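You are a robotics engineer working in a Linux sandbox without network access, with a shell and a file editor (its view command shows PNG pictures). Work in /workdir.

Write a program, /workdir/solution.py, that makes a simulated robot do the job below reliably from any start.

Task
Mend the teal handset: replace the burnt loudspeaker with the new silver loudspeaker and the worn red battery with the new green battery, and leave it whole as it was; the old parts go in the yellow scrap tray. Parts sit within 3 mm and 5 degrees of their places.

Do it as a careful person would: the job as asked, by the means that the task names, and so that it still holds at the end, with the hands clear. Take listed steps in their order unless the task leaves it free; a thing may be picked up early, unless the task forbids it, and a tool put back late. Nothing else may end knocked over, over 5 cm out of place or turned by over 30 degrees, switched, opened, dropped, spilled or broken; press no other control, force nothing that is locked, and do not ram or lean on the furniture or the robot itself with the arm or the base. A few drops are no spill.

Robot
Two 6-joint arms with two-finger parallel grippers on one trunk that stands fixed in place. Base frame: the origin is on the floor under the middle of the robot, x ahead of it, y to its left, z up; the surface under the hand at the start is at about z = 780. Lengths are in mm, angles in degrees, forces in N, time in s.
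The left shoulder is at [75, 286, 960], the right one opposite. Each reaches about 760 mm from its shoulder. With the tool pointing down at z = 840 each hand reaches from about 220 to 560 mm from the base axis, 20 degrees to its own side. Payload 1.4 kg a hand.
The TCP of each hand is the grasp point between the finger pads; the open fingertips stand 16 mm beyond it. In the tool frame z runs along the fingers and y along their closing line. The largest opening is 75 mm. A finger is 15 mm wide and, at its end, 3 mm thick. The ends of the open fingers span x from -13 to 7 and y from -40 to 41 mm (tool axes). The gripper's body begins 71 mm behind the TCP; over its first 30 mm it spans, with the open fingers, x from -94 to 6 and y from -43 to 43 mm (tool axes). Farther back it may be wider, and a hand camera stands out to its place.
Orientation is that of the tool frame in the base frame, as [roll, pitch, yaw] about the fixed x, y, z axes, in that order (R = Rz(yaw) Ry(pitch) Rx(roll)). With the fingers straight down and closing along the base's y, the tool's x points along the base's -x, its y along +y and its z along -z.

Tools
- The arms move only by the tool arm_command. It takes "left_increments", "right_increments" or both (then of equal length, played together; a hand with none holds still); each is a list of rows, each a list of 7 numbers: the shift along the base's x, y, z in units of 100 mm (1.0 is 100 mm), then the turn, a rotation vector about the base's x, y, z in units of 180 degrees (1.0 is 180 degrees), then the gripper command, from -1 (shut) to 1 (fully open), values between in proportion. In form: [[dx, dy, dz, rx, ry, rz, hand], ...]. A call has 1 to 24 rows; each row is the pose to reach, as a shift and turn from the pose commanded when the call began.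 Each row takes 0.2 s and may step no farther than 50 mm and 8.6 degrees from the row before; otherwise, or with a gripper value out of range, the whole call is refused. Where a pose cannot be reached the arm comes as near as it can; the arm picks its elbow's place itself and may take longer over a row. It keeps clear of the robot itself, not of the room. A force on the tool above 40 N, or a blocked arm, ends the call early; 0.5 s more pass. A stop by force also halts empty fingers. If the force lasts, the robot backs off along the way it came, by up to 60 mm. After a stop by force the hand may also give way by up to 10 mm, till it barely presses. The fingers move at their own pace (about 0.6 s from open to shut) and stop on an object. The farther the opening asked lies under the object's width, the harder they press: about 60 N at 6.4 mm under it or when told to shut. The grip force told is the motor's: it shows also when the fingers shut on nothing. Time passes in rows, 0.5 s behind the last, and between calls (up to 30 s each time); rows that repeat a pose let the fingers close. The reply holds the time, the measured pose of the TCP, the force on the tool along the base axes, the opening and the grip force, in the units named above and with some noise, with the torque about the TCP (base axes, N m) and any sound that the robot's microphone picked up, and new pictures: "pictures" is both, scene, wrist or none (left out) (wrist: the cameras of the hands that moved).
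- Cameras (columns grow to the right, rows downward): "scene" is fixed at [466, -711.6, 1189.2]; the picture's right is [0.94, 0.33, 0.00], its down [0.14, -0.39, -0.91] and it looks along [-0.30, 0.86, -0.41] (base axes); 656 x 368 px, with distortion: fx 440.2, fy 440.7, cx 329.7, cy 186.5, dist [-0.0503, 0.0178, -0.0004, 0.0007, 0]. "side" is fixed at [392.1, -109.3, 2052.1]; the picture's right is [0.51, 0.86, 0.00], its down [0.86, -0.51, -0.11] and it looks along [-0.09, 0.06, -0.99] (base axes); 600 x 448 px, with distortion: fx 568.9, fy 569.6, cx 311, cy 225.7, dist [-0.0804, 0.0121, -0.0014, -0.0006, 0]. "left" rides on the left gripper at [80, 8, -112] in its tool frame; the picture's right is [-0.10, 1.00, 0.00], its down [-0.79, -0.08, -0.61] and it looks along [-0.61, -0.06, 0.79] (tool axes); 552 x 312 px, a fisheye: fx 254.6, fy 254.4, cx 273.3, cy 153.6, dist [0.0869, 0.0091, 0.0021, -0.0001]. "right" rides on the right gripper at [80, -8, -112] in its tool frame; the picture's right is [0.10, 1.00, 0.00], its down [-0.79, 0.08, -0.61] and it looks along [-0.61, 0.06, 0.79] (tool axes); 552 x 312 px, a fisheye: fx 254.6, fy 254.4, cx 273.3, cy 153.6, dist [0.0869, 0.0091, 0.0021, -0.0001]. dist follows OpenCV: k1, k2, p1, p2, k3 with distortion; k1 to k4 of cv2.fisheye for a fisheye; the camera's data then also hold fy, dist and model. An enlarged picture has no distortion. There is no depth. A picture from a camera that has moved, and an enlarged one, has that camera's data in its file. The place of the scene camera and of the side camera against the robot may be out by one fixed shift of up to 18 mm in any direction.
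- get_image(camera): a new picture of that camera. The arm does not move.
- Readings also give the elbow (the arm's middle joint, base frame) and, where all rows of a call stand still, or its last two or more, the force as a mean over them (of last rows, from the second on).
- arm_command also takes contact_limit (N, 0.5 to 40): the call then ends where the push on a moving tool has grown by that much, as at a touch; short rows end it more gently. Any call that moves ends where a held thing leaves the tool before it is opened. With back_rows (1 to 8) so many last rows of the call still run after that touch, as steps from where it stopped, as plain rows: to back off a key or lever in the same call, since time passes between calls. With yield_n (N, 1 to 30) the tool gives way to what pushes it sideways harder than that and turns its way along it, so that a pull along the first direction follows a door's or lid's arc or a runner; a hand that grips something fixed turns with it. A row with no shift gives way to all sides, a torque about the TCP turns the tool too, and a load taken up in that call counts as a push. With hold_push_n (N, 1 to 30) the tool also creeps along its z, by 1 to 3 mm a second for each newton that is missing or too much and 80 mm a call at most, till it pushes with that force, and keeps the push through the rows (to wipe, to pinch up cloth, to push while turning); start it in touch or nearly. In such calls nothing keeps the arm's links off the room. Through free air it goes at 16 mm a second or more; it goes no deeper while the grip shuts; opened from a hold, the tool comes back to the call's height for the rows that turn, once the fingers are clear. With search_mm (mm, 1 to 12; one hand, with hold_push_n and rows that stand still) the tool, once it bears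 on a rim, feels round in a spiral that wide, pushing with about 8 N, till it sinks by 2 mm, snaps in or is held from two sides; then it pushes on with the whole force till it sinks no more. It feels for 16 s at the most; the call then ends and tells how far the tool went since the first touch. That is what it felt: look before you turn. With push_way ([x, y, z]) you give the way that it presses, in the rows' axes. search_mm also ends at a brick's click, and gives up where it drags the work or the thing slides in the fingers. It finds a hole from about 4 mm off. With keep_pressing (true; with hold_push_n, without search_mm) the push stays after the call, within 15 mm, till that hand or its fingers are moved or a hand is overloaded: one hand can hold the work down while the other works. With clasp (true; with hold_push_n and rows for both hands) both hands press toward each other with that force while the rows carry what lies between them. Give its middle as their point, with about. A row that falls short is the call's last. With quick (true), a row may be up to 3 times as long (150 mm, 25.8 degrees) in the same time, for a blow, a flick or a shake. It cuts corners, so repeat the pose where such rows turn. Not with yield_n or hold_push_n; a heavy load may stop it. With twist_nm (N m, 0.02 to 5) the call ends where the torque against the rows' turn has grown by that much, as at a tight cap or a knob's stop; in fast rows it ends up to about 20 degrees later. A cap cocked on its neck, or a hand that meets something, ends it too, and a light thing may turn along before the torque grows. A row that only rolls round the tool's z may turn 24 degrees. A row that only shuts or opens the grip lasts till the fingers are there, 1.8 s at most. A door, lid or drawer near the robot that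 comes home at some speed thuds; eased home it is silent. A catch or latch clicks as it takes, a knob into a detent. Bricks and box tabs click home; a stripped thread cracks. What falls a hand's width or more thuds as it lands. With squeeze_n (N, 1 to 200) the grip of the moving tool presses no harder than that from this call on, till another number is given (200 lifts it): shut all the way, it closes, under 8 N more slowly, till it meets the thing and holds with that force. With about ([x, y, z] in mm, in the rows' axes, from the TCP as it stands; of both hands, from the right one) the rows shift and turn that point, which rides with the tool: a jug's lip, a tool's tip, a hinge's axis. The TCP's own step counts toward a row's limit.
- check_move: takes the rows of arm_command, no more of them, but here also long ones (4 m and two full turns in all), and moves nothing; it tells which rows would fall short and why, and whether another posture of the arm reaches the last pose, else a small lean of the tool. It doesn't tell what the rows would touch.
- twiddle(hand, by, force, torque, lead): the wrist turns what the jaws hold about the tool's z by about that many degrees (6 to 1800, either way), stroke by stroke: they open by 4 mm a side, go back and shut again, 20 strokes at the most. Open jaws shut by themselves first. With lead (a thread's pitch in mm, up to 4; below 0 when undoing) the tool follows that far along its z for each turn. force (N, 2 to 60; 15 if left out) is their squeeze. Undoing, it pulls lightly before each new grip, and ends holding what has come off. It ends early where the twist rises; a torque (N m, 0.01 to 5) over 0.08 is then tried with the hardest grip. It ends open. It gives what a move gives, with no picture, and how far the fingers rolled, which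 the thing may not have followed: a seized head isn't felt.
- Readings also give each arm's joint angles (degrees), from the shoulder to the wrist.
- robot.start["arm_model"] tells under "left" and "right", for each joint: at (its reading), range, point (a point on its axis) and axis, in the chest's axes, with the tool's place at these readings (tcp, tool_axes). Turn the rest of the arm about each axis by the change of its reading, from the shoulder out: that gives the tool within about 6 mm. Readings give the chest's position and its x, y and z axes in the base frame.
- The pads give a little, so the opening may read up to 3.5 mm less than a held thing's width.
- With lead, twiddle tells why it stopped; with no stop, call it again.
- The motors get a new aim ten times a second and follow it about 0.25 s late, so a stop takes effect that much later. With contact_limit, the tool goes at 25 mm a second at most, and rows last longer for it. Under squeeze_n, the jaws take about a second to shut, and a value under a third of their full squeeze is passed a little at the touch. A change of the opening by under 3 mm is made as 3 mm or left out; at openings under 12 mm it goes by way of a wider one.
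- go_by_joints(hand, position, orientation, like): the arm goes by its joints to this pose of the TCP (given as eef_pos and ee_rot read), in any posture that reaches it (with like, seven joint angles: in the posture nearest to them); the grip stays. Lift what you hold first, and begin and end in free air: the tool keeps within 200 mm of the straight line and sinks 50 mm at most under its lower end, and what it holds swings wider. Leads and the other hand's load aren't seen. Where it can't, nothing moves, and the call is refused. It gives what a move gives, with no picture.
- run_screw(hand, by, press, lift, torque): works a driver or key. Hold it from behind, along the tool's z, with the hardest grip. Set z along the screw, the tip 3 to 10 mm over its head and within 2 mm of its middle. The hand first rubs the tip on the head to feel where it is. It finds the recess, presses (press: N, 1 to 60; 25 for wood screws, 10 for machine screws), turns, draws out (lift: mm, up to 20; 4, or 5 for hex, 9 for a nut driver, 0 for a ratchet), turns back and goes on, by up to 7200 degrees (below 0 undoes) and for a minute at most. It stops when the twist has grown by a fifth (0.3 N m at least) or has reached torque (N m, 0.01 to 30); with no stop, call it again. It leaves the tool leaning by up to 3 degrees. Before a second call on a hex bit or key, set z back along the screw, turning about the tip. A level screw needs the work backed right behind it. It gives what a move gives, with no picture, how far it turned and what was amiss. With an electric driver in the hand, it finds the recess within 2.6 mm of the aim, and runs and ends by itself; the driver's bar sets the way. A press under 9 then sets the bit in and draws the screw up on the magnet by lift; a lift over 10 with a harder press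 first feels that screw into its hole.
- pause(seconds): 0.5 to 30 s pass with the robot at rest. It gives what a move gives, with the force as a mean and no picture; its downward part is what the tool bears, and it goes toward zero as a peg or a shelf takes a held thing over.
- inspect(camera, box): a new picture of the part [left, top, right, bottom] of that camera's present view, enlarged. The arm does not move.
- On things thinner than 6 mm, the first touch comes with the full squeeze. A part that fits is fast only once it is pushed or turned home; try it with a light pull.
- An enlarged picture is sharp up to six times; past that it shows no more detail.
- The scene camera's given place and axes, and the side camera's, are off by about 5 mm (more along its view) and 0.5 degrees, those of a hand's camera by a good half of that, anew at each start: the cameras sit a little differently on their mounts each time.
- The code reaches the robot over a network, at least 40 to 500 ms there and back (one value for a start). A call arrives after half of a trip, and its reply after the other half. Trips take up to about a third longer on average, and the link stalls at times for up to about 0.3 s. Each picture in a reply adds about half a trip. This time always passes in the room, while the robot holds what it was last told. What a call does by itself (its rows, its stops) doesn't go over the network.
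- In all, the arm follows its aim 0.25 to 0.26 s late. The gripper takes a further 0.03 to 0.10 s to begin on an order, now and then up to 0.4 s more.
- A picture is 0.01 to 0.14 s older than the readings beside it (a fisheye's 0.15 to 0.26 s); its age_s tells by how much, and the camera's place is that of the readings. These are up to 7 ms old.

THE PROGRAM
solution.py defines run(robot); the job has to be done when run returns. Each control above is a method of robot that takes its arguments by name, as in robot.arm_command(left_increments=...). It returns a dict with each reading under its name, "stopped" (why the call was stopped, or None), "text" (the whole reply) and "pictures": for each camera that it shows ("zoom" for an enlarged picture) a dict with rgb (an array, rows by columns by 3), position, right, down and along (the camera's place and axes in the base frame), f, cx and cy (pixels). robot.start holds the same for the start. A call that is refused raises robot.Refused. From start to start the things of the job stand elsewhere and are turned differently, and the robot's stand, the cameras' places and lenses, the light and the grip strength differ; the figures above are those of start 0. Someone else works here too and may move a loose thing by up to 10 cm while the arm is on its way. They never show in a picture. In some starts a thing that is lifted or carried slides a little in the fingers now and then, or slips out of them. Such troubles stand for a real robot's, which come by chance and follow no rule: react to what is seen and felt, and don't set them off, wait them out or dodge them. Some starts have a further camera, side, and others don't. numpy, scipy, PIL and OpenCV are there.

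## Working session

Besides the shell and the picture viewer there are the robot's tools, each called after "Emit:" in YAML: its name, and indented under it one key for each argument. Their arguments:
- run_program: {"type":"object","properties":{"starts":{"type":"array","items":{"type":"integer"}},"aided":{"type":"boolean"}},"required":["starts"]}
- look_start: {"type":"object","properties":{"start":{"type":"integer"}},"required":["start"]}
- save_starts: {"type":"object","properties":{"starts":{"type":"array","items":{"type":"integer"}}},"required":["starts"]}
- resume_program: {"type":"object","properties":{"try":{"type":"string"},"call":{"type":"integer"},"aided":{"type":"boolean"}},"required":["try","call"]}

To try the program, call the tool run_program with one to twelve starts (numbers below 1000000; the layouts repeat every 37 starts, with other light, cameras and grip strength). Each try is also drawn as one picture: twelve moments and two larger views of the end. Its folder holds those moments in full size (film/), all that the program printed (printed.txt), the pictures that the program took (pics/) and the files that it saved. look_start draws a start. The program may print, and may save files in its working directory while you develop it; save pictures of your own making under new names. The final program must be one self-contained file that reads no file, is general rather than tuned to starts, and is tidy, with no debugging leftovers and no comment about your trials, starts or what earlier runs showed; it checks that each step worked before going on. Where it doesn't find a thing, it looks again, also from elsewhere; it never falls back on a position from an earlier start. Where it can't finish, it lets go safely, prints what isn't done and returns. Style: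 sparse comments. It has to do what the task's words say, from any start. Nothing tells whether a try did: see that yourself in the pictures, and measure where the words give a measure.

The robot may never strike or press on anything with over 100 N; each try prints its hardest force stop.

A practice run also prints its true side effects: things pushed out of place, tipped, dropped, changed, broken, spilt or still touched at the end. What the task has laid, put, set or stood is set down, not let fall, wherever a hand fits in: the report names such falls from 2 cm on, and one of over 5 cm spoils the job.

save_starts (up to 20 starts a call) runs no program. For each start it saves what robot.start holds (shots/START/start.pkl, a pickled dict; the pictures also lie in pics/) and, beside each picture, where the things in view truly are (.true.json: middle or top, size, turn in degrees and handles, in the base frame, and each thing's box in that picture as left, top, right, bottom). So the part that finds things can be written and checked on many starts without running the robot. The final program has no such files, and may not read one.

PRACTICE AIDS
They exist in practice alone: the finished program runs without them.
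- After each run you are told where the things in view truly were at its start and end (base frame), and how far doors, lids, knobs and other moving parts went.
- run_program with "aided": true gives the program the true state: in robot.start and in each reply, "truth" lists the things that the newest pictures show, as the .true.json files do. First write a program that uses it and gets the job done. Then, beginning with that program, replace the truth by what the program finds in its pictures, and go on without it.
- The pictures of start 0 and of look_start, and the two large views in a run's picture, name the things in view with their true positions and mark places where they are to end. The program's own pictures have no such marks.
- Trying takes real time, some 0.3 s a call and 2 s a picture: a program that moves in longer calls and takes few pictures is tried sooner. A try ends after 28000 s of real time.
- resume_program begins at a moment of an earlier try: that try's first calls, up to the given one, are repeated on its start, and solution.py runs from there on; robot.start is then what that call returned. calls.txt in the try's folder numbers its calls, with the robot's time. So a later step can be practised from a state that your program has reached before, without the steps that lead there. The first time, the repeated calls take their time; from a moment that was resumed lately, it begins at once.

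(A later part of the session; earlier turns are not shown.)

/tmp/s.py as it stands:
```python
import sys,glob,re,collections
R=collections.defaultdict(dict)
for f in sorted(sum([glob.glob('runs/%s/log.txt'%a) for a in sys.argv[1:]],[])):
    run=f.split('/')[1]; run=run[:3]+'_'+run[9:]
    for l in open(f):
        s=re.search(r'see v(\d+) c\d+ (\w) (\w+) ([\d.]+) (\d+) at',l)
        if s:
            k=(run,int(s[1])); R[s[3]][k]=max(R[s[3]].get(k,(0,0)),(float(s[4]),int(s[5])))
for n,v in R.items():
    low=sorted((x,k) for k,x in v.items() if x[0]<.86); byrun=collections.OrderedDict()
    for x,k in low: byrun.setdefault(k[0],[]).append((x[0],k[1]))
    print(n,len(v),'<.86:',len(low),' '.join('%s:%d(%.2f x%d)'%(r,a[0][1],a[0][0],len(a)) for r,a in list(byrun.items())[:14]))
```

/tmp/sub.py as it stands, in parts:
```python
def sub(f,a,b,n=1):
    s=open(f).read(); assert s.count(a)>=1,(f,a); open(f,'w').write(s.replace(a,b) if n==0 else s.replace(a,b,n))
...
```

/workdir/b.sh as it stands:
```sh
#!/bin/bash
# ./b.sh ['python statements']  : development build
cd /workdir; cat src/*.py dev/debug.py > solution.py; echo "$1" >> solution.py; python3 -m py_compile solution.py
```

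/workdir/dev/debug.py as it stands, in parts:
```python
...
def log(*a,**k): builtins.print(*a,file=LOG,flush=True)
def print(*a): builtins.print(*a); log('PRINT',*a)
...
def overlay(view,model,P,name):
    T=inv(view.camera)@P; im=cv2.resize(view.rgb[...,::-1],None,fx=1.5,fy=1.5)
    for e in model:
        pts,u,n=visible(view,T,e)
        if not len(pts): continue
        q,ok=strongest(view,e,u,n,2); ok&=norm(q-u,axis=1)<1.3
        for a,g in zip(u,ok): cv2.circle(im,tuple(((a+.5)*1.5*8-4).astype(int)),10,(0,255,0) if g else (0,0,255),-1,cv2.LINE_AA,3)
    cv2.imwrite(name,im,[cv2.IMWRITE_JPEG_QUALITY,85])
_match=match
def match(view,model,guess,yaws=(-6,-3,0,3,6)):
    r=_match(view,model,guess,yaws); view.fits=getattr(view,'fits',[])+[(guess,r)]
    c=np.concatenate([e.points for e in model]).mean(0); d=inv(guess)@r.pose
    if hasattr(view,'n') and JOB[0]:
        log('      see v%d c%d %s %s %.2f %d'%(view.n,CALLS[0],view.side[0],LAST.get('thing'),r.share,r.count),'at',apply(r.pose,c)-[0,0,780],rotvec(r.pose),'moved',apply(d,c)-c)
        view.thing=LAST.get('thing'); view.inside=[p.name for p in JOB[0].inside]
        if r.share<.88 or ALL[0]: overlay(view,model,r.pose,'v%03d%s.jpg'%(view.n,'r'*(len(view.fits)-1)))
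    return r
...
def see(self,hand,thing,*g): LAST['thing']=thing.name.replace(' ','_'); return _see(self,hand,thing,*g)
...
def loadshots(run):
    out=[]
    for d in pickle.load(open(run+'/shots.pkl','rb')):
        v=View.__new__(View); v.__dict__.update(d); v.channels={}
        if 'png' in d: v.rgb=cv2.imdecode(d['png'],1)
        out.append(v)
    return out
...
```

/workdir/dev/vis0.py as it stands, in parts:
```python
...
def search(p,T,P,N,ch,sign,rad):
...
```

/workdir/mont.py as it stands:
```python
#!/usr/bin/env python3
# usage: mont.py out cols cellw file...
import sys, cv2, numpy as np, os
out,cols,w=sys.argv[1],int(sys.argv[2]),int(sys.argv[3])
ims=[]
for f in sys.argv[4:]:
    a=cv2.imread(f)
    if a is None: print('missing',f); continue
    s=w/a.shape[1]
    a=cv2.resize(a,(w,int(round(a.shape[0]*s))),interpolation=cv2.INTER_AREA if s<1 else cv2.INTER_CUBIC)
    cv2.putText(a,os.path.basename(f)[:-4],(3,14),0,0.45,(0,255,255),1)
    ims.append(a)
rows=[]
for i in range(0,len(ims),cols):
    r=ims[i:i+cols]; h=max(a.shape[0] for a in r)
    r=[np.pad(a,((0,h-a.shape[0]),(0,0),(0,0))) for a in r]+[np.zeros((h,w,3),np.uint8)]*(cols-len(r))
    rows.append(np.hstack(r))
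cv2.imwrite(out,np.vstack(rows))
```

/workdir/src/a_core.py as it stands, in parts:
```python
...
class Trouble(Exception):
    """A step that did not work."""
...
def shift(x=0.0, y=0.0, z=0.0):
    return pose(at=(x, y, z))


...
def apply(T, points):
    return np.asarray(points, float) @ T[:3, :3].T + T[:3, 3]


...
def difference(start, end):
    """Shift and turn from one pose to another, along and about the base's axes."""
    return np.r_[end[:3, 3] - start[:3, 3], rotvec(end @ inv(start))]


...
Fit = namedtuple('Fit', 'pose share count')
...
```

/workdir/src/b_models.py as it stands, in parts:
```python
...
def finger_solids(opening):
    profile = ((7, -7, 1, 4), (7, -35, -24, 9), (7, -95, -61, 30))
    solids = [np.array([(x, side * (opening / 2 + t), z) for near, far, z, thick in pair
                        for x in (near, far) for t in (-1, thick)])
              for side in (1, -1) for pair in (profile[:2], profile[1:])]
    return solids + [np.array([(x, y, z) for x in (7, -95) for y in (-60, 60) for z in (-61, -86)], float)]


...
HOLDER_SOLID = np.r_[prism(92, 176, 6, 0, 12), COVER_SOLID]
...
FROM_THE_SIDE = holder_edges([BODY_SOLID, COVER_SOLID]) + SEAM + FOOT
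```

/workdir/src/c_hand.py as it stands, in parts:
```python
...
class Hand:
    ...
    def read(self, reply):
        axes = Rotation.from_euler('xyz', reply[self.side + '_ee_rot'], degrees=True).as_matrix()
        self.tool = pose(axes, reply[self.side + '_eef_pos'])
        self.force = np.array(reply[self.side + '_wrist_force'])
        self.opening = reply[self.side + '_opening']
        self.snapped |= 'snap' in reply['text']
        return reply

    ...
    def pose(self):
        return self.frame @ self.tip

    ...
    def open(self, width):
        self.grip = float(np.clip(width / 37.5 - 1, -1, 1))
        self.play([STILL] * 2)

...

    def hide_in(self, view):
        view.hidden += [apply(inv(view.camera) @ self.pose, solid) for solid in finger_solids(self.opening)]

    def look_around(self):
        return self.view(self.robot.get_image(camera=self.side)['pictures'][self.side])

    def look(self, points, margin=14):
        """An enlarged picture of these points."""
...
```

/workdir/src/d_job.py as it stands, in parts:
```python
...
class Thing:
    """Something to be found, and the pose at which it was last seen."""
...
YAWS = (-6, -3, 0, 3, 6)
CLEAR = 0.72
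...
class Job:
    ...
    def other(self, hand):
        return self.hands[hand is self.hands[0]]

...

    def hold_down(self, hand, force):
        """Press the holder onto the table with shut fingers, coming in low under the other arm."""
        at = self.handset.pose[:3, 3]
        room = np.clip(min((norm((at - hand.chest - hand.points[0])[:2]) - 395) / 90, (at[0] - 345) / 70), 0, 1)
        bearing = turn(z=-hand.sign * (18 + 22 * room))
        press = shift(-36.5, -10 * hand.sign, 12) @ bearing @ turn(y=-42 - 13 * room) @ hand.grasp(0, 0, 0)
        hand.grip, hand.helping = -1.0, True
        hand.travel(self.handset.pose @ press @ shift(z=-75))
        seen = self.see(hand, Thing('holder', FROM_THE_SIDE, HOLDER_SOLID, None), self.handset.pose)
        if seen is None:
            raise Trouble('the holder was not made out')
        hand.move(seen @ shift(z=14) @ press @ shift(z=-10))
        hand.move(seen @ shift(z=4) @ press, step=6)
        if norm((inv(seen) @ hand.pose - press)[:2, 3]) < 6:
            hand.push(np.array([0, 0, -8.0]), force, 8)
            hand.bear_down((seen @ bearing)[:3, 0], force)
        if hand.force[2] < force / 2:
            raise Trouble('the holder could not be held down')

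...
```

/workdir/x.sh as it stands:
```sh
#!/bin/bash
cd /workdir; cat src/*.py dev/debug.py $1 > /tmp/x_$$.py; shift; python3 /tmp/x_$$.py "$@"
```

```bash
cd /workdir && cat > /tmp/t1.py <<'E'
import time
S=loadshots('runs/081_start103')
for n in (19,25,30):
    v=S[n]; g=v.fits[0][0]
    res=[]
    t=time.time()
    for way in product((-25,25),repeat=3):
        r=_match(v,FROM_THE_SIDE,shift(*way)@g,YAWS); res.append(r)
        print(n,way,'%.2f %d'%(r.share,r.count),difference(g,r.pose))
    print(time.time()-t)
    r=max(res,key=merit); overlay(v,FROM_THE_SIDE,r.pose,'/tmp/o%d.jpg'%n)
E
./x.sh /tmp/t1.py | grep -v PRINT; python3 mont.py /tmp/m.jpg 2 700 /tmp/o19.jpg runs/081_start103/v019.jpg
```

```text
19 (-25, -25, -25) 0.04 12 [ -7.79 -52.83 -30.75  -0.68  -0.19   0.5 ]
19 (-25, -25, 25) 0.08 11 [  5.11 -42.49  19.83   0.4    1.4    6.35]
19 (-25, 25, -25) 0.04 10 [-36.26  13.93 -29.79   0.3    0.03   5.54]
19 (-25, 25, 25) 0.19 25 [-10.7   28.3   30.89   0.12  -0.31   5.77]
19 (25, -25, -25) 0.50 40 [ 41.22 -12.72  -3.84  -0.11   0.05   5.62]
19 (25, -25, 25) 0.82 47 [21.16 -5.34 27.6  -1.41  0.25  4.82]
19 (25, 25, -25) 0.33 25 [34.85 23.57 -1.98  0.08  0.01  5.8 ]
19 (25, 25, 25) 0.81 47 [20.96  3.44 26.16  0.2  -0.03  5.76]
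2.0674149990081787
25 (-25, -25, -25) 0.04 11 [ -4.75 -45.78 -42.35  -0.46   0.06  -2.58]
25 (-25, -25, 25) 0.07 10 [ -6.03 -20.51  36.05  -0.31   0.09   6.59]
25 (-25, 25, -25) 0.00 0 [-22.35  27.21 -28.14   0.    -0.     0.  ]
25 (-25, 25, 25) 0.21 26 [-8.82 37.76 26.29  0.16 -0.06  5.72]
25 (25, -25, -25) 0.44 38 [ 39.81 -10.82  -0.89   0.05  -0.07   5.67]
25 (25, -25, 25) 0.80 57 [21.62  1.79 26.71  0.01 -0.34  5.6 ]
25 (25, 25, -25) 0.23 34 [ 24.22  28.05 -26.78  -2.45  -0.11   4.1 ]
25 (25, 25, 25) 0.75 53 [21.06  5.91 26.4   0.46  0.03  5.86]
2.16792893409729
30 (-25, -25, -25) 0.04 10 [ -9.73 -37.76 -35.96  -0.47  -0.32  -2.61]
30 (-25, -25, 25) 0.07 12 [  4.72 -40.36  21.96   0.27  -0.13   6.03]
30 (-25, 25, -25) 0.01 2 [  9.05   9.49 -32.81   0.01  -0.01   3.01]
30 (-25, 25, 25) 0.26 34 [-8.77 31.07 27.09  0.15 -0.4   5.67]
30 (25, -25, -25) 0.46 41 [ 39.91 -11.39  -1.29  -0.09  -0.16   5.6 ]
30 (25, -25, 25) 0.85 62 [20.52  1.39 29.18 -0.97 -2.01  5.06]
30 (25, 25, -25) 0.25 37 [ 24.59  28.45 -27.77  -2.41  -0.11   3.98]
30 (25, 25, 25) 0.82 61 [20.48  1.7  27.91 -0.46 -0.47  5.41]
2.0076498985290527
```

View /tmp/m.jpg

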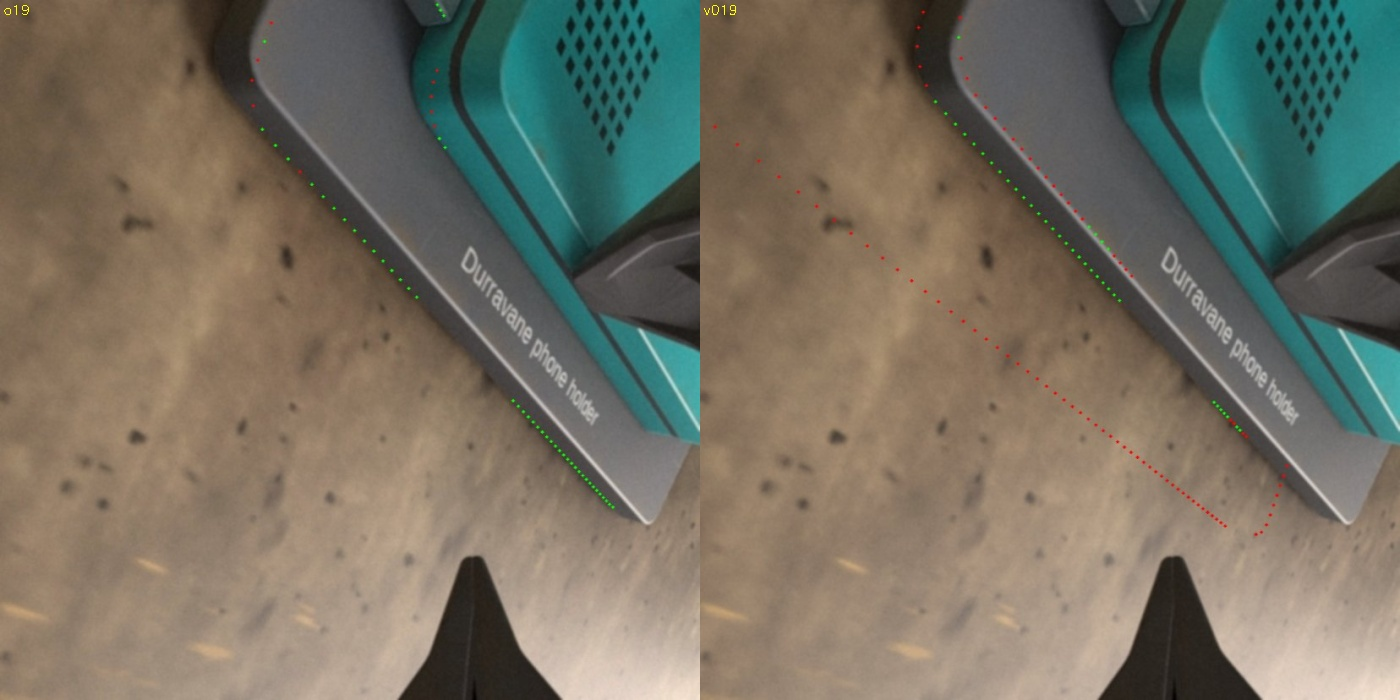

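```bash
cd /workdir && python3 - <<'E'
import glob,re,numpy as np
rows=[]
for f in sorted(glob.glob('runs/*/log.txt')):
    for l in open(f):
        m=re.search(r'see v\d+ c\d+ (\w) holder ([\d.]+) (\d+) at \[(.*?)\] \[(.*?)\] moved \[(.*?)\]',l)
        if m: rows.append((f.split('/')[1],m[1],float(m[2]),int(m[3]),*map(float,m[4].split()),*map(float,m[5].split()),*map(float,m[6].split())))
print(len(rows))
a=np.array([r[2:] for r in rows]); np.set_printoptions(precision=1,suppress=True,linewidth=160)
ok=a[:,0]>.72
for s in 'lr':
    k=ok&np.array([r[1]==s for r in rows]); print(s,k.sum()); print(np.percentile(a[k],[0,5,25,50,75,95,100],axis=0))
for r in rows:
    if r[2]<.85 or np.linalg.norm(r[-3:])>27: print(r)
E
```

```text
171
l 16
[[   1.   147.   404.4 -100.1    8.3   -0.9   -3.4   -1.    -2.8   -8.7   -4.5]
 [   1.   172.5  404.4  -99.6    8.5   -0.7   -2.1   -0.9   -1.8   -6.8   -4.4]
 [   1.   192.2  405.6  -92.6   11.1   -0.3   -1.3    0.2    3.4   -4.3   -2.3]
 [   1.   203.5  427.9  -87.6   14.3   -0.2   -1.     0.6    4.5   -2.     1. ]
 [   1.   209.2  454.6  -56.    17.     0.3   -0.8    0.7    5.3   -0.5    3.8]
 [   1.   237.2  469.3  -43.9   21.8    1.6   -0.4    1.2    7.4    3.8    7.5]
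 [   1.   238.   510.6  -39.2   23.7    1.9    0.     2.3    9.6   10.3    9.1]]
r 146
[[  0.9 143.  344.2 -60.4   4.2  -2.6  -4.7  -4.3 -15.1  -7.4  -9.4]
 [  1.  157.2 350.3 -57.6   7.3  -1.6  -2.2  -3.7  -8.4  -6.2  -5.5]
 [  1.  172.2 401.1  -5.7  10.9   0.3  -0.9  -2.6  -0.9  -1.9  -2.3]
 [  1.  188.5 420.6   4.2  14.6   1.7  -0.3  -2.    1.1   1.1   1.6]
 [  1.  221.  459.2  95.   17.9   2.1   0.1   0.3   3.5   3.9   4.9]
 [  1.  241.8 513.1 104.6  26.9   3.    1.5   2.6   9.8  10.5  13.6]
 [  1.  255.  519.4 113.2  39.7   3.5   1.6   4.8  12.8  16.6  26.9]]
('042_start1', 'r', 0.43, 79, 524.09, 118.03, 9.92, 2.05, -2.24, -1.84, 19.69, 12.36, -4.46)
('042_start12', 'r', 0.36, 67, 477.61, 116.03, 0.08, -0.05, -0.83, -5.44, 24.91, 11.41, -13.88)
('042_start12', 'r', 0.42, 69, 471.24, 103.16, 10.05, 0.45, -0.73, -5.14, 18.91, -1.69, -4.0)
('042_start12', 'r', 0.45, 70, 470.77, 103.3, 10.7, 0.7, -0.91, -4.95, 18.43, -1.57, -3.35)
('042_start12', 'r', 0.48, 77, 470.51, 107.59, 11.57, 1.23, -0.77, -4.69, 18.04, 2.7, -2.45)
('042_start12', 'r', 0.48, 76, 470.41, 107.77, 10.86, 0.74, -0.66, -4.91, 17.94, 2.88, -3.16)
('081_start103', 'l', 0.3, 39, 498.54, -65.48, 38.2, 0.19, 1.1, 8.34, -5.88, 29.97, 23.86)
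('081_start103', 'l', 0.25, 33, 498.93, -66.21, 38.6, 0.11, 1.4, 8.33, -5.53, 29.22, 24.25)
('081_start103', 'l', 0.29, 39, 495.47, -66.24, 43.86, -0.48, 0.23, 7.93, -9.03, 29.35, 29.49)
('081_start107', 'r', 1.0, 147, 413.29, 113.15, 39.71, 3.39, -4.66, -0.89, 7.81, 12.64, 26.85)
```

```bash
cd /workdir && cat /tmp/sub.py; python3 - <<'E'
exec(open('/tmp/sub.py').read())
sub(C,'''    def hide_in(self, view):
        view.hidden += [apply(inv(view.camera) @ self.pose, solid) for solid in finger_solids(self.opening)]
''','''    def hide_in(self, view, error=np.eye(4)):
        view.hidden += [apply(inv(view.camera) @ error @ self.pose, solid) for solid in finger_solids(self.opening)]
''')
sub(D,'''        seen = self.see(hand, Thing('holder', FROM_THE_SIDE, HOLDER_SOLID, None), self.handset.pose)
        if seen is None:
            raise Trouble('the holder was not made out')
''','''        seen = self.sight_holder(hand)
''')
sub(D,'''    def hold_down(self, hand, force):
''','''    def sight_holder(self, hand):
        """The holder's pose for a hand that comes in from the side, where its readings may be far off."""
        guess = known = self.handset.pose
        for attempt in range(3):
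            if attempt:
                view = hand.look_around()
                guesses = [shift(*way) @ known for way in product((-20, 20), repeat=3)]
                guess = max((match(view, FROM_THE_SIDE, T, YAWS) for T in guesses), key=merit).pose
            view = hand.look(apply(guess, HOLDER_SOLID))
            self.other(hand).hide_in(view, guess @ inv(known))
            found = match(view, FROM_THE_SIDE, guess, YAWS)
            if found.share > CLEAR and found.count > 100:
                return found.pose
        raise Trouble('the holder was not made out')

    def hold_down(self, hand, force):
''')
E
cat >> dev/debug.py <<'E'
WIDE=False
_sight=Job.sight_holder
def sight_holder(self,hand):
    LAST['thing']='holder'; seen=_sight(self,hand)
    log('    SIGHT',hand.side,difference(self.handset.pose,seen))
    if WIDE:
        LAST['thing']='wide'; view=hand.look_around(); known=self.handset.pose
        for k in range(4):
            e=np.zeros(3) if k==0 else np.random.RandomState(k+CALLS[0]).uniform(-30,30,3)
            base=known if k==0 else shift(*e)@pose(known[:3,:3],seen[:3,3])
            r=max((_match(view,FROM_THE_SIDE,shift(*way)@base,YAWS) for way in product((-20,20),repeat=3)),key=merit)
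            log('    WIDE',e,'%.2f %d'%(r.share,r.count),difference(seen,r.pose))
        view.thing='wide'; view.fits=[(known,Fit(seen,1,1))]
    return seen
Job.sight_holder=sight_holder
E
./b.sh 'TRIES=3; STOP=7; HELP=True; WIDE=True'
```

```text
def sub(f,a,b,n=1):
    s=open(f).read(); assert s.count(a)>=1,(f,a); open(f,'w').write(s.replace(a,b) if n==0 else s.replace(a,b,n))
def between(f,a,b,new):
    s=open(f).read(); i=s.index(a); j=s.index(b,i); open(f,'w').write(s[:i]+new+s[j:])
A,B,C,D=['/workdir/src/%s.py'%n for n in ('a_core','b_models','c_hand','d_job')]
G='/workdir/dev/debug.py'
```

Emit:
run_program:
  starts: [103,107,12,1]

```text
start 103: the program ran to its end; ended at 379 s after 269 calls; force stops 0; side effects: none; picture: runs/082_start103/film.png
truly, at the start (base frame, mm): silver loudspeaker middle [580.0, -281.0, 797.0], turned -109.0 degrees; green battery middle [561.0, -336.0, 797.0], turned -109.0 degrees; teal handset middle [510.0, -100.0, 797.0], turned -90.0 degrees; inner frame middle [510.0, -100.0, 805.0], turned -90.0 degrees; teal cover middle [510.0, -100.0, 809.0], turned -90.0 degrees; yellow scrap tray top [505.0, 90.0, 784.0], turned -90.0 degrees; yellow scrap tray middle [505.0, 90.0, 790.0], turned -90.0 degrees; steel phone holder middle [510.0, -100.0, 789.0], turned -90.0 degrees; spares block middle [563.0, -313.0, 787.0], turned -109.0 degrees; speaker board middle [625.0, -100.0, 781.0], turned -90.0 degrees; soldering iron middle [665.0, 26.0, 811.0], turned 0.0 degrees; iron rest middle [665.0, 35.0, 800.0], turned -90.0 degrees
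truly, at the end (base frame, mm): silver loudspeaker middle [580.0, -281.0, 797.0], turned -109.0 degrees; green battery middle [561.0, -336.0, 797.0], turned -109.0 degrees; teal handset middle [510.0, -100.0, 797.0], turned -90.0 degrees; inner frame middle [408.0, 97.0, 786.0], turned -89.0 degrees; teal cover middle [406.0, -44.0, 784.0], turned -90.0 degrees; burnt loudspeaker middle [510.0, -58.0, 800.0], turned -90.0 degrees; worn red battery middle [511.0, 71.0, 787.0], turned -90.0 degrees; yellow scrap tray top [505.0, 90.0, 784.0], turned -90.0 degrees; spares block middle [563.0, -313.0, 787.0], turned -109.0 degrees
truly, parts that move: station heat knob turns from -120 (shut) to 120 (open) degrees: -120 at the start, -120 to -120 on the way, -120 at the end; top drawer slides from 0 (shut) to 273 (open) mm: 0 at the start, 0 to 0 on the way, 0 at the end
The handset is mended and the old parts are in the scrap tray.

start 107: the program ran to its end; ended at 259 s after 218 calls; force stops 0; side effects: none; picture: runs/082_start107/film.png
truly, at the start (base frame, mm): silver loudspeaker middle [476.0, -71.0, 797.0], turned -112.0 degrees; green battery middle [454.0, -125.0, 797.0], turned -112.0 degrees; teal handset middle [410.0, 100.0, 797.0], turned -90.0 degrees; inner frame middle [410.0, 100.0, 805.0], turned -90.0 degrees; teal cover middle [410.0, 100.0, 809.0], turned -90.0 degrees; yellow scrap tray top [405.0, 290.0, 784.0], turned -90.0 degrees; yellow scrap tray middle [405.0, 290.0, 790.0], turned -90.0 degrees; steel phone holder middle [410.0, 100.0, 789.0], turned -90.0 degrees; soldering iron middle [565.0, 226.0, 811.0], turned 0.0 degrees; speaker board middle [525.0, 100.0, 781.0], turned -90.0 degrees;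 iron rest middle [565.0, 235.0, 800.0], turned -90.0 degrees; spares block middle [457.0, -102.0, 787.0], turned -112.0 degrees
truly, at the end (base frame, mm): silver loudspeaker middle [476.0, -71.0, 797.0], turned -112.0 degrees; green battery middle [454.0, -125.0, 797.0], turned -112.0 degrees; teal handset middle [410.0, 100.0, 797.0], turned -90.0 degrees; inner frame middle [306.0, 162.0, 786.0], turned -90.0 degrees; teal cover middle [303.0, 305.0, 784.0], turned -90.0 degrees; worn red battery middle [406.0, 278.0, 787.0], turned -91.0 degrees; yellow scrap tray top [405.0, 290.0, 784.0], turned -90.0 degrees; yellow scrap tray middle [405.0, 290.0, 790.0], turned -90.0 degrees; iron cord middle [552.0, 498.0, 786.0]; soldering iron middle [565.0, 226.0, 811.0], turned 0.0 degrees; SIM adapter middle [632.0, 523.0, 781.0], turned 4.0 degrees; iron rest middle [565.0, 235.0, 800.0], turned -90.0 degrees; steel phone holder middle [410.0, 100.0, 789.0], turned -90.0 degrees; plastic card middle [666.0, 556.0, 780.0], turned -178.0 degrees; spares block middle [457.0, -102.0, 787.0], turned -112.0 degrees
The handset is mended and the old parts are in the scrap tray.

start 12: the program ran to its end; ended at 273 s after 194 calls; force stops 0; side effects: none; picture: runs/082_start12/film.png
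truly, at the start (base frame, mm): silver loudspeaker middle [442.0, -59.0, 797.0], turned -65.0 degrees; green battery middle [466.0, -112.0, 797.0], turned -65.0 degrees; teal handset middle [460.0, 100.0, 797.0], turned -90.0 degrees; inner frame middle [460.0, 100.0, 805.0], turned -90.0 degrees; teal cover middle [460.0, 100.0, 809.0], turned -90.0 degrees; yellow scrap tray top [455.0, 290.0, 784.0], turned -90.0 degrees; yellow scrap tray middle [455.0, 290.0, 790.0], turned -90.0 degrees; steel phone holder middle [460.0, 100.0, 789.0], turned -90.0 degrees; soldering iron middle [615.0, 226.0, 811.0], turned 0.0 degrees; speaker board middle [575.0, 100.0, 781.0], turned -90.0 degrees; iron rest middle [615.0, 235.0, 800.0], turned -90.0 degrees; spares block middle [452.0, -94.0, 787.0], turned -65.0 degrees; iron cord middle [602.0, 498.0, 786.0]
truly, at the end (base frame, mm): silver loudspeaker middle [442.0, -59.0, 797.0], turned -65.0 degrees; green battery middle [466.0, -112.0, 797.0], turned -65.0 degrees; teal handset middle [460.0, 100.0, 797.0], turned -90.0 degrees; inner frame middle [356.0, 160.0, 786.0], turned -90.0 degrees; teal cover middle [357.0, 304.0, 784.0], turned -90.0 degrees; burnt loudspeaker middle [460.0, 142.0, 800.0], turned -90.0 degrees; worn red battery middle [455.0, 273.0, 787.0], turned -90.0 degrees; yellow scrap tray top [455.0, 290.0, 784.0], turned -90.0 degrees; yellow scrap tray middle [455.0, 290.0, 790.0], turned -90.0 degrees; iron cord middle [602.0, 498.0, 786.0]
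The handset is mended and the old parts are in the scrap tray.

start 1: the program ran to its end; ended at 252 s after 207 calls; force stops 0; side effects: none; picture: runs/082_start1/film.png
truly, at the start (base frame, mm): silver loudspeaker middle [569.0, -84.0, 797.0], turned -102.0 degrees; green battery middle [557.0, -141.0, 797.0], turned -102.0 degrees; teal handset middle [510.0, 100.0, 797.0], turned -90.0 degrees; inner frame middle [510.0, 100.0, 805.0], turned -90.0 degrees; teal cover middle [510.0, 100.0, 809.0], turned -90.0 degrees; yellow scrap tray top [505.0, 290.0, 784.0], turned -90.0 degrees; yellow scrap tray middle [505.0, 290.0, 790.0], turned -90.0 degrees; steel phone holder middle [510.0, 100.0, 789.0], turned -90.0 degrees; spares block middle [555.0, -118.0, 787.0], turned -102.0 degrees; soldering iron middle [665.0, 226.0, 811.0], turned 0.0 degrees; speaker board middle [625.0, 100.0, 781.0], turned -90.0 degrees; iron rest middle [665.0, 235.0, 800.0], turned -90.0 degrees
truly, at the end (base frame, mm): silver loudspeaker middle [569.0, -84.0, 797.0], turned -102.0 degrees; green battery middle [557.0, -141.0, 797.0], turned -102.0 degrees; teal handset middle [510.0, 100.0, 797.0], turned -90.0 degrees; inner frame middle [405.0, 161.0, 786.0], turned -90.0 degrees; teal cover middle [408.0, 303.0, 784.0], turned -90.0 degrees; burnt loudspeaker middle [510.0, 142.0, 800.0], turned -90.0 degrees; worn red battery middle [506.0, 277.0, 787.0], turned -90.0 degrees; yellow scrap tray top [505.0, 290.0, 784.0], turned -90.0 degrees; yellow scrap tray middle [505.0, 290.0, 790.0], turned -90.0 degrees; iron cord middle [652.0, 498.0, 786.0]
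truly, parts that move: station heat knob turns from -120 (shut) to 120 (open) degrees: -120 at the start, -120 to -120 on the way, -120 at the end
The handset is mended and the old parts are in the scrap tray.
```

```bash
cd /workdir; for s in 103 107 12 1; do echo == $s; grep -E "holder|SIGHT|WIDE" runs/082_start$s/log.txt | cut -c1-170 | grep -v "^  \*" | awk '!/see/ || $6>0.6'; done
```

```text
== 103
      see v21 c77 l holder 0.96 175 at [ 526.55 -106.33   45.3 ] [-3.68 -4.92  6.24] moved [ 1.39  8.49 11.24]
      see v21 c77 l holder 0.90 84 at [521.49 -39.64  35.76] [-2.54 -0.45  6.61] moved [-2.64 35.37 41.69]
      see v21 c77 l holder 0.91 146 at [524.82 -86.66  42.51] [-0.61 -2.7   7.87] moved [ -1.27 -11.74   8.43]
      see v22 c78 l holder 1.00 187 at [523.15 -97.39  48.4 ] [-4.71 -5.92  5.41] moved [-2.13  9.01  3.92]
    SIGHT left [19.24 -3.54 34.5  -4.52 -6.45  2.76]
    WIDE [0. 0. 0.] 0.95 176 [  3.46 -10.71  -4.86   1.06   3.5    0.78]
    WIDE [  1.31  11.96 -13.81] 0.96 176 [ 3.53 -9.32 -3.37  0.95  0.98  0.77]
    WIDE [-8.67 -9.55 25.99] 0.97 174 [ 3.31 -8.04 -3.27  0.59  0.84  0.55]
    WIDE [-13.49   8.35   7.43] 0.97 177 [ 2.88 -8.09 -4.61  0.53  3.45  0.43]
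      see v50 c223 l holder 0.99 176 at [ 525.7  -105.82   43.48] [-3.96 -2.5   5.89] moved [-0.4  12.31 10.45]
      see v50 c223 l holder 0.90 93 at [519.21 -47.57  40.16] [-1.21 -2.09  7.49] moved [-5.75 30.7  47.24]
      see v50 c223 l holder 0.99 178 at [ 525.84 -107.14   43.7 ] [-3.24 -2.68  6.41] moved [ -2.4  -28.96  10.49]
      see v51 c224 l holder 0.99 193 at [522.6  -98.1   47.19] [-4.85 -5.53  5.28] moved [-2.05  9.11  4.13]
    SIGHT left [17.11 -0.99 34.27 -4.46 -5.34  2.31]
    WIDE [0. 0. 0.] 0.99 178 [ 2.73 -9.19 -3.7   1.44  3.12  1.09]
    WIDE [23.7  -9.31 11.1 ] 0.99 180 [ 2.74 -9.4  -3.65  1.51  3.11  1.14]
    WIDE [-22.35   4.83   8.54] 0.99 178 [ 2.65 -8.76 -3.66  1.35  3.08  1.03]
    WIDE [-4.57  2.5  11.31] 0.99 180 [  3.05 -10.88  -3.88   1.85   3.33   1.43]
== 107
      see v16 c68 r holder 0.63 83 at [415.3  108.49  35.02] [ 1.    0.57 -2.12] moved [ 9.96  6.91 22.32]
      see v17 c69 r holder 0.80 146 at [419.18  97.3   30.12] [ 0.62 -2.01 -3.44] moved [34.14 15.16 -2.49]
      see v17 c69 r holder 0.79 178 at [421.31 136.54  30.64] [ 1.44 -1.59 -3.12] moved [36.24 14.32 -1.97]
      see v17 c69 r holder 0.77 116 at [416.92  70.73  31.4 ] [-0.83 -3.02 -4.15] moved [ -9.01 -10.38  38.53]
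      see v17 c69 r holder 0.79 143 at [418.98  94.13  30.11] [-0.36 -2.02 -4.06] moved [-6.14 13.31 -2.56]
      see v17 c69 r holder 0.94 184 at [418.33 111.52  34.42] [-0.68 -5.05 -4.  ] moved [-7.58 -9.67 41.55]
      see v17 c69 r holder 0.94 184 at [418.2  111.28  34.73] [-0.73 -5.38 -4.  ] moved [-7.67 -9.54  1.86]
      see v18 c70 r holder 0.95 212 at [414.27 112.16  39.31] [ 2.85 -4.93 -1.28] moved [-3.65  0.32  5.24]
    SIGHT right [ 9.86 11.89 26.56  3.44 -4.94 -3.14]
    WIDE [0. 0. 0.] 0.95 186 [ 3.91 -1.28 -4.51 -3.16 -0.27 -2.69]
    WIDE [-23.6   11.06   2.1 ] 0.95 186 [ 3.89 -1.83 -4.24 -3.44 -0.61 -2.84]
    WIDE [8.56 2.32 0.71] 0.95 186 [ 3.89 -1.65 -4.29 -3.34 -0.53 -2.78]
    WIDE [-17.87  17.07  21.63] 0.95 186 [ 3.88 -1.61 -4.29 -3.31 -0.52 -2.76]
      see v40 c178 r holder 0.94 185 at [417.38 112.99  34.43] [ 0.57 -2.16 -3.2 ] moved [33.73 31.78  1.92]
      see v40 c178 r holder 0.81 184 at [419.26 135.38  33.19] [ 0.16 -0.85 -3.65] moved [35.1  14.12  0.67]
      see v40 c178 r holder 0.79 114 at [415.14  66.39  32.97] [-0.45 -1.18 -3.86] moved [ -9.83 -13.62  40.44]
      see v40 c178 r holder 0.89 172 at [417.44 112.45  34.19] [ 0.49 -1.92 -3.22] moved [-6.2 32.4  1.7]
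      see v40 c178 r holder 0.94 185 at [417.72 113.27  33.56] [ 0.37 -1.33 -3.35] moved [-7.06 -6.82 41.03]
      see v40 c178 r holder 0.93 183 at [417.59 114.3   33.8 ] [ 1.32 -1.3  -2.73] moved [-7.16 -5.74  1.27]
      see v41 c179 r holder 1.00 230 at [413.56 112.36  39.67] [ 3.37 -4.72 -0.96] moved [-3.58 -0.79  5.39]
    SIGHT right [10.06 12.91 27.18  3.48 -4.66 -2.61]
    WIDE [0. 0. 0.] 0.94 185 [ 3.11 -0.34 -5.14 -2.85  2.56 -2.37]
    WIDE [  1.44 -23.15   4.23] 0.94 185 [ 3.12 -0.26 -5.1  -2.8   2.5  -2.34]
    WIDE [ 22.59 -26.23 -22.8 ] 0.94 184 [ 3.21  0.04 -5.94 -2.91  3.39 -2.42]
    WIDE [19.4  23.56 23.31] 0.94 185 [ 3.13 -0.25 -5.11 -2.8   2.5  -2.34]
== 12
      see v14 c58 r holder 0.99 143 at [462.53  97.88  29.92] [ 3.15 -2.78 -4.03] moved [10.28 -6.15 16.15]
    SIGHT right [10.76 -5.55 16.18  3.48 -2.88 -2.24]
    WIDE [0. 0. 0.] 0.96 175 [ 2.94  6.32 -1.29 -0.62 -1.49 -1.  ]
    WIDE [-11.95 -18.78 -10.61] 0.93 173 [ 3.59  9.53 -1.83 -1.4  -1.35 -1.45]
    WIDE [ 19.47 -19.12  22.64] 0.95 176 [ 3.47  8.47 -3.35 -0.53  0.39 -0.97]
    WIDE [-27.97  -0.65  20.77] 0.94 171 [ 3.4   1.39 -4.14 -3.36  0.17 -2.47]
      see v31 c153 r holder 1.00 153 at [462.21  98.36  29.76] [ 3.18 -3.   -3.96] moved [ 9.88 -5.76 16.11]
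    SIGHT right [10.41 -5.35 16.11  3.12 -3.05 -2.16]
    WIDE [0. 0. 0.] 0.95 173 [ 2.41 -1.31 -4.2  -3.38  2.   -2.52]
    WIDE [  9.14  25.27 -19.61] 0.97 180 [ 2.32  5.59 -2.35 -0.97  1.16 -1.08]
    WIDE [-11.18   3.54 -14.25] 0.98 181 [ 2.61  7.17 -2.35 -1.43  1.01 -1.38]
    WIDE [ 17.84   5.11 -14.4 ] 0.96 180 [ 2.9   8.56 -2.71 -1.7   1.22 -1.57]
== 1
      see v15 c65 r holder 1.00 166 at [512.93 100.4   23.71] [ 2.14 -1.72 -2.69] moved [ 9.58 -0.55  9.97]
    SIGHT right [10.   -0.32  9.95  2.16 -1.85 -0.96]
    WIDE [0. 0. 0.] 0.92 171 [ 3.09 -0.5  -3.19 -2.29 -0.85 -1.75]
    WIDE [ 2.75 21.53 11.15] 0.92 171 [ 3.1  -0.42 -3.2  -2.27 -0.85 -1.73]
    WIDE [-14.44 -27.4    4.92] 0.92 173 [ 2.91  5.03 -1.25  0.17 -2.06 -0.54]
    WIDE [-12.23  18.54  -8.98] 0.92 171 [ 3.09 -0.44 -3.18 -2.27 -0.84 -1.74]
      see v31 c164 r holder 1.00 162 at [512.58 100.71  23.67] [ 2.1  -1.61 -2.69] moved [ 8.95 -0.54 10.26]
    SIGHT right [ 9.34 -0.39 10.23  1.9  -1.73 -0.94]
    WIDE [0. 0. 0.] 0.98 182 [ 1.68  2.71 -1.96 -0.62  0.94 -0.77]
    WIDE [-12.14  19.64  15.92] 0.97 181 [ 2.05  5.88 -2.2  -0.82  1.02 -0.92]
    WIDE [ 23.9  -20.09  -9.13] 0.96 181 [ 2.17  6.84 -2.25 -1.33  1.02 -1.24]
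    WIDE [  5.87   1.25 -15.19] 0.99 184 [ 1.56  2.62 -1.78  0.15  0.9  -0.3 ]
```

```bash
cd /workdir && python3 - <<'E'
import glob,re,numpy as np
out=[]
for f in sorted(glob.glob('runs/0[5-7]*/log.txt')):
    L=open(f).read().split('\n')
    for i,l in enumerate(L):
        m=re.match(r'  \* seat c\d+ (inner frame|cover)',l)
        if m:
            ms=[];snap=0;stop=0;tr='';F=0
            for k in L[i+1:]:
                if k.startswith('STEP') or k.startswith('  * let_go') : break
                q=re.match(r'    misfit .*?\[(.*?)\]',k)
                if q: ms.append(list(map(float,q[1].split())))
                if 'snap' in k: snap+=1
                if k.startswith('PRINT'): tr=k
                q=re.search(r' F \[(.*?)\] op',k)
                if q: F=max(F,float(q[1].split()[2]))
            out.append((m[1],f.split('/')[1],[round(x[2],1) for x in ms],[round(float(np.hypot(*x[:2])),1) for x in ms],snap,F,tr))
for n in ('inner frame','cover'):
    o=[r for r in out if r[0]==n and len(r[2])==2]
    a=np.array([r[2] for r in o]); print(n,len(o)); print(np.percentile(a,[0,5,25,50,75,95,100],axis=0).T, np.percentile(a[:,0]-a[:,1],[0,5,25,50,75,95,100]))
    print('F',np.percentile([r[5] for r in o],[0,5,25,50,75,95,100]))
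    for r in out:
        if r[0]==n and (r[6] or len(r[2])!=2 or r[2][1]>.6 or r[4]!=1): print(r)
E
```

```text
inner frame 68
[[ 0.7    0.9    1.1    1.2    1.4    1.6    1.8  ]
 [-0.4   -0.265 -0.1    0.     0.2    0.365  0.5  ]] [0.8 1.  1.1 1.2 1.3 1.4 1.4]
F [18.1   19.4   21.975 24.1   26.275 28.455 30.3  ]
('inner frame', '065_start129', [1.7], [0.2], 0, 0, 'PRINT Trouble: the inner frame does not lie in its seat.')
('inner frame', '065_start129', [1.7], [0.4], 0, 0, 'PRINT Trouble: the inner frame does not lie in its seat.')
('inner frame', '065_start129', [1.7], [0.2], 0, 0, 'PRINT Trouble: the inner frame does not lie in its seat.')
('inner frame', '065_start129', [1.7], [0.2], 0, 0, 'PRINT Trouble: the inner frame does not lie in its seat.')
('inner frame', '065_start129', [1.7], [0.1], 0, 0, 'PRINT Trouble: the inner frame does not lie in its seat.')
('inner frame', '065_start129', [1.8], [0.5], 0, 0, 'PRINT Trouble: the inner frame does not lie in its seat.')
('inner frame', '065_start129', [1.7], [0.1], 0, 0, 'PRINT Trouble: the inner frame does not lie in its seat.')
('inner frame', '065_start129', [1.7], [0.5], 0, 0.9, 'PRINT Trouble: the inner frame does not lie in its seat.')
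('inner frame', '065_start130', [1.7], [0.4], 0, 0, 'PRINT Trouble: the inner frame does not lie in its seat.')
('inner frame', '065_start130', [1.7], [0.3], 0, 0.3, 'PRINT Trouble: the inner frame does not lie in its seat.')
('inner frame', '065_start130', [1.7], [0.4], 0, 0, 'PRINT Trouble: the inner frame does not lie in its seat.')
('inner frame', '065_start130', [1.7], [0.3], 0, 0, 'PRINT Trouble: the inner frame does not lie in its seat.')
('inner frame', '065_start130', [1.7], [0.3], 0, 0.5, 'PRINT Trouble: the inner frame does not lie in its seat.')
('inner frame', '065_start130', [1.7], [0.3], 0, 0.3, 'PRINT Trouble: the inner frame does not lie in its seat.')
('inner frame', '065_start130', [1.7], [0.4], 0, 0, 'PRINT Trouble: the inner frame does not lie in its seat.')
cover 67
[[-0.1   1.    1.2   1.3   1.4   1.5   1.8 ]
 [-0.2  -0.2   0.    0.    0.1   0.27  0.7 ]] [-0.1  1.1  1.2  1.2  1.3  1.4  1.5]
F [ 8.4  10.73 14.5  17.8  21.1  23.37 38.  ]
('cover', '052_start83', [-0.1, 0.0], [0.2, 0.1], 0, 38.0, '')
('cover', '064_start119', [1.8, 0.7], [0.3, 0.3], 1, 21.6, '')
```

```bash
cd /workdir && cat runs/080_start98/printed.txt; ls runs/080_start98/pics | grep png | awk -F_ '$1>=405 && $1<=560' | tr '\n' ' '; P=runs/080_start98/pics; python3 mont.py /tmp/m.jpg 3 520 $(ls $P/*.png | awk -F/ '{split($4,a,"_"); if (a[1]>=418 && a[1]<=462) print}' | head -9)
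```

```text
Trouble: the inner frame is not home.
Trouble: the cover is not where it was.
Trouble: the cover has been moved.
The handset is mended and the old parts are in the scrap tray.
405_zoom.png 406_zoom.png 410_zoom.png 411_zoom.png 414_zoom.png 415_zoom.png 418_zoom.png 419_zoom.png 426_zoom.png 427_zoom.png 428_zoom.png 450_zoom.png 451_zoom.png 452_zoom.png 453_zoom.png 454_zoom.png 455_zoom.png 456_zoom.png 457_zoom.png 458_zoom.png 546_zoom.png 547_zoom.png 548_zoom.png 556_zoom.png 559_zoom.png 
```

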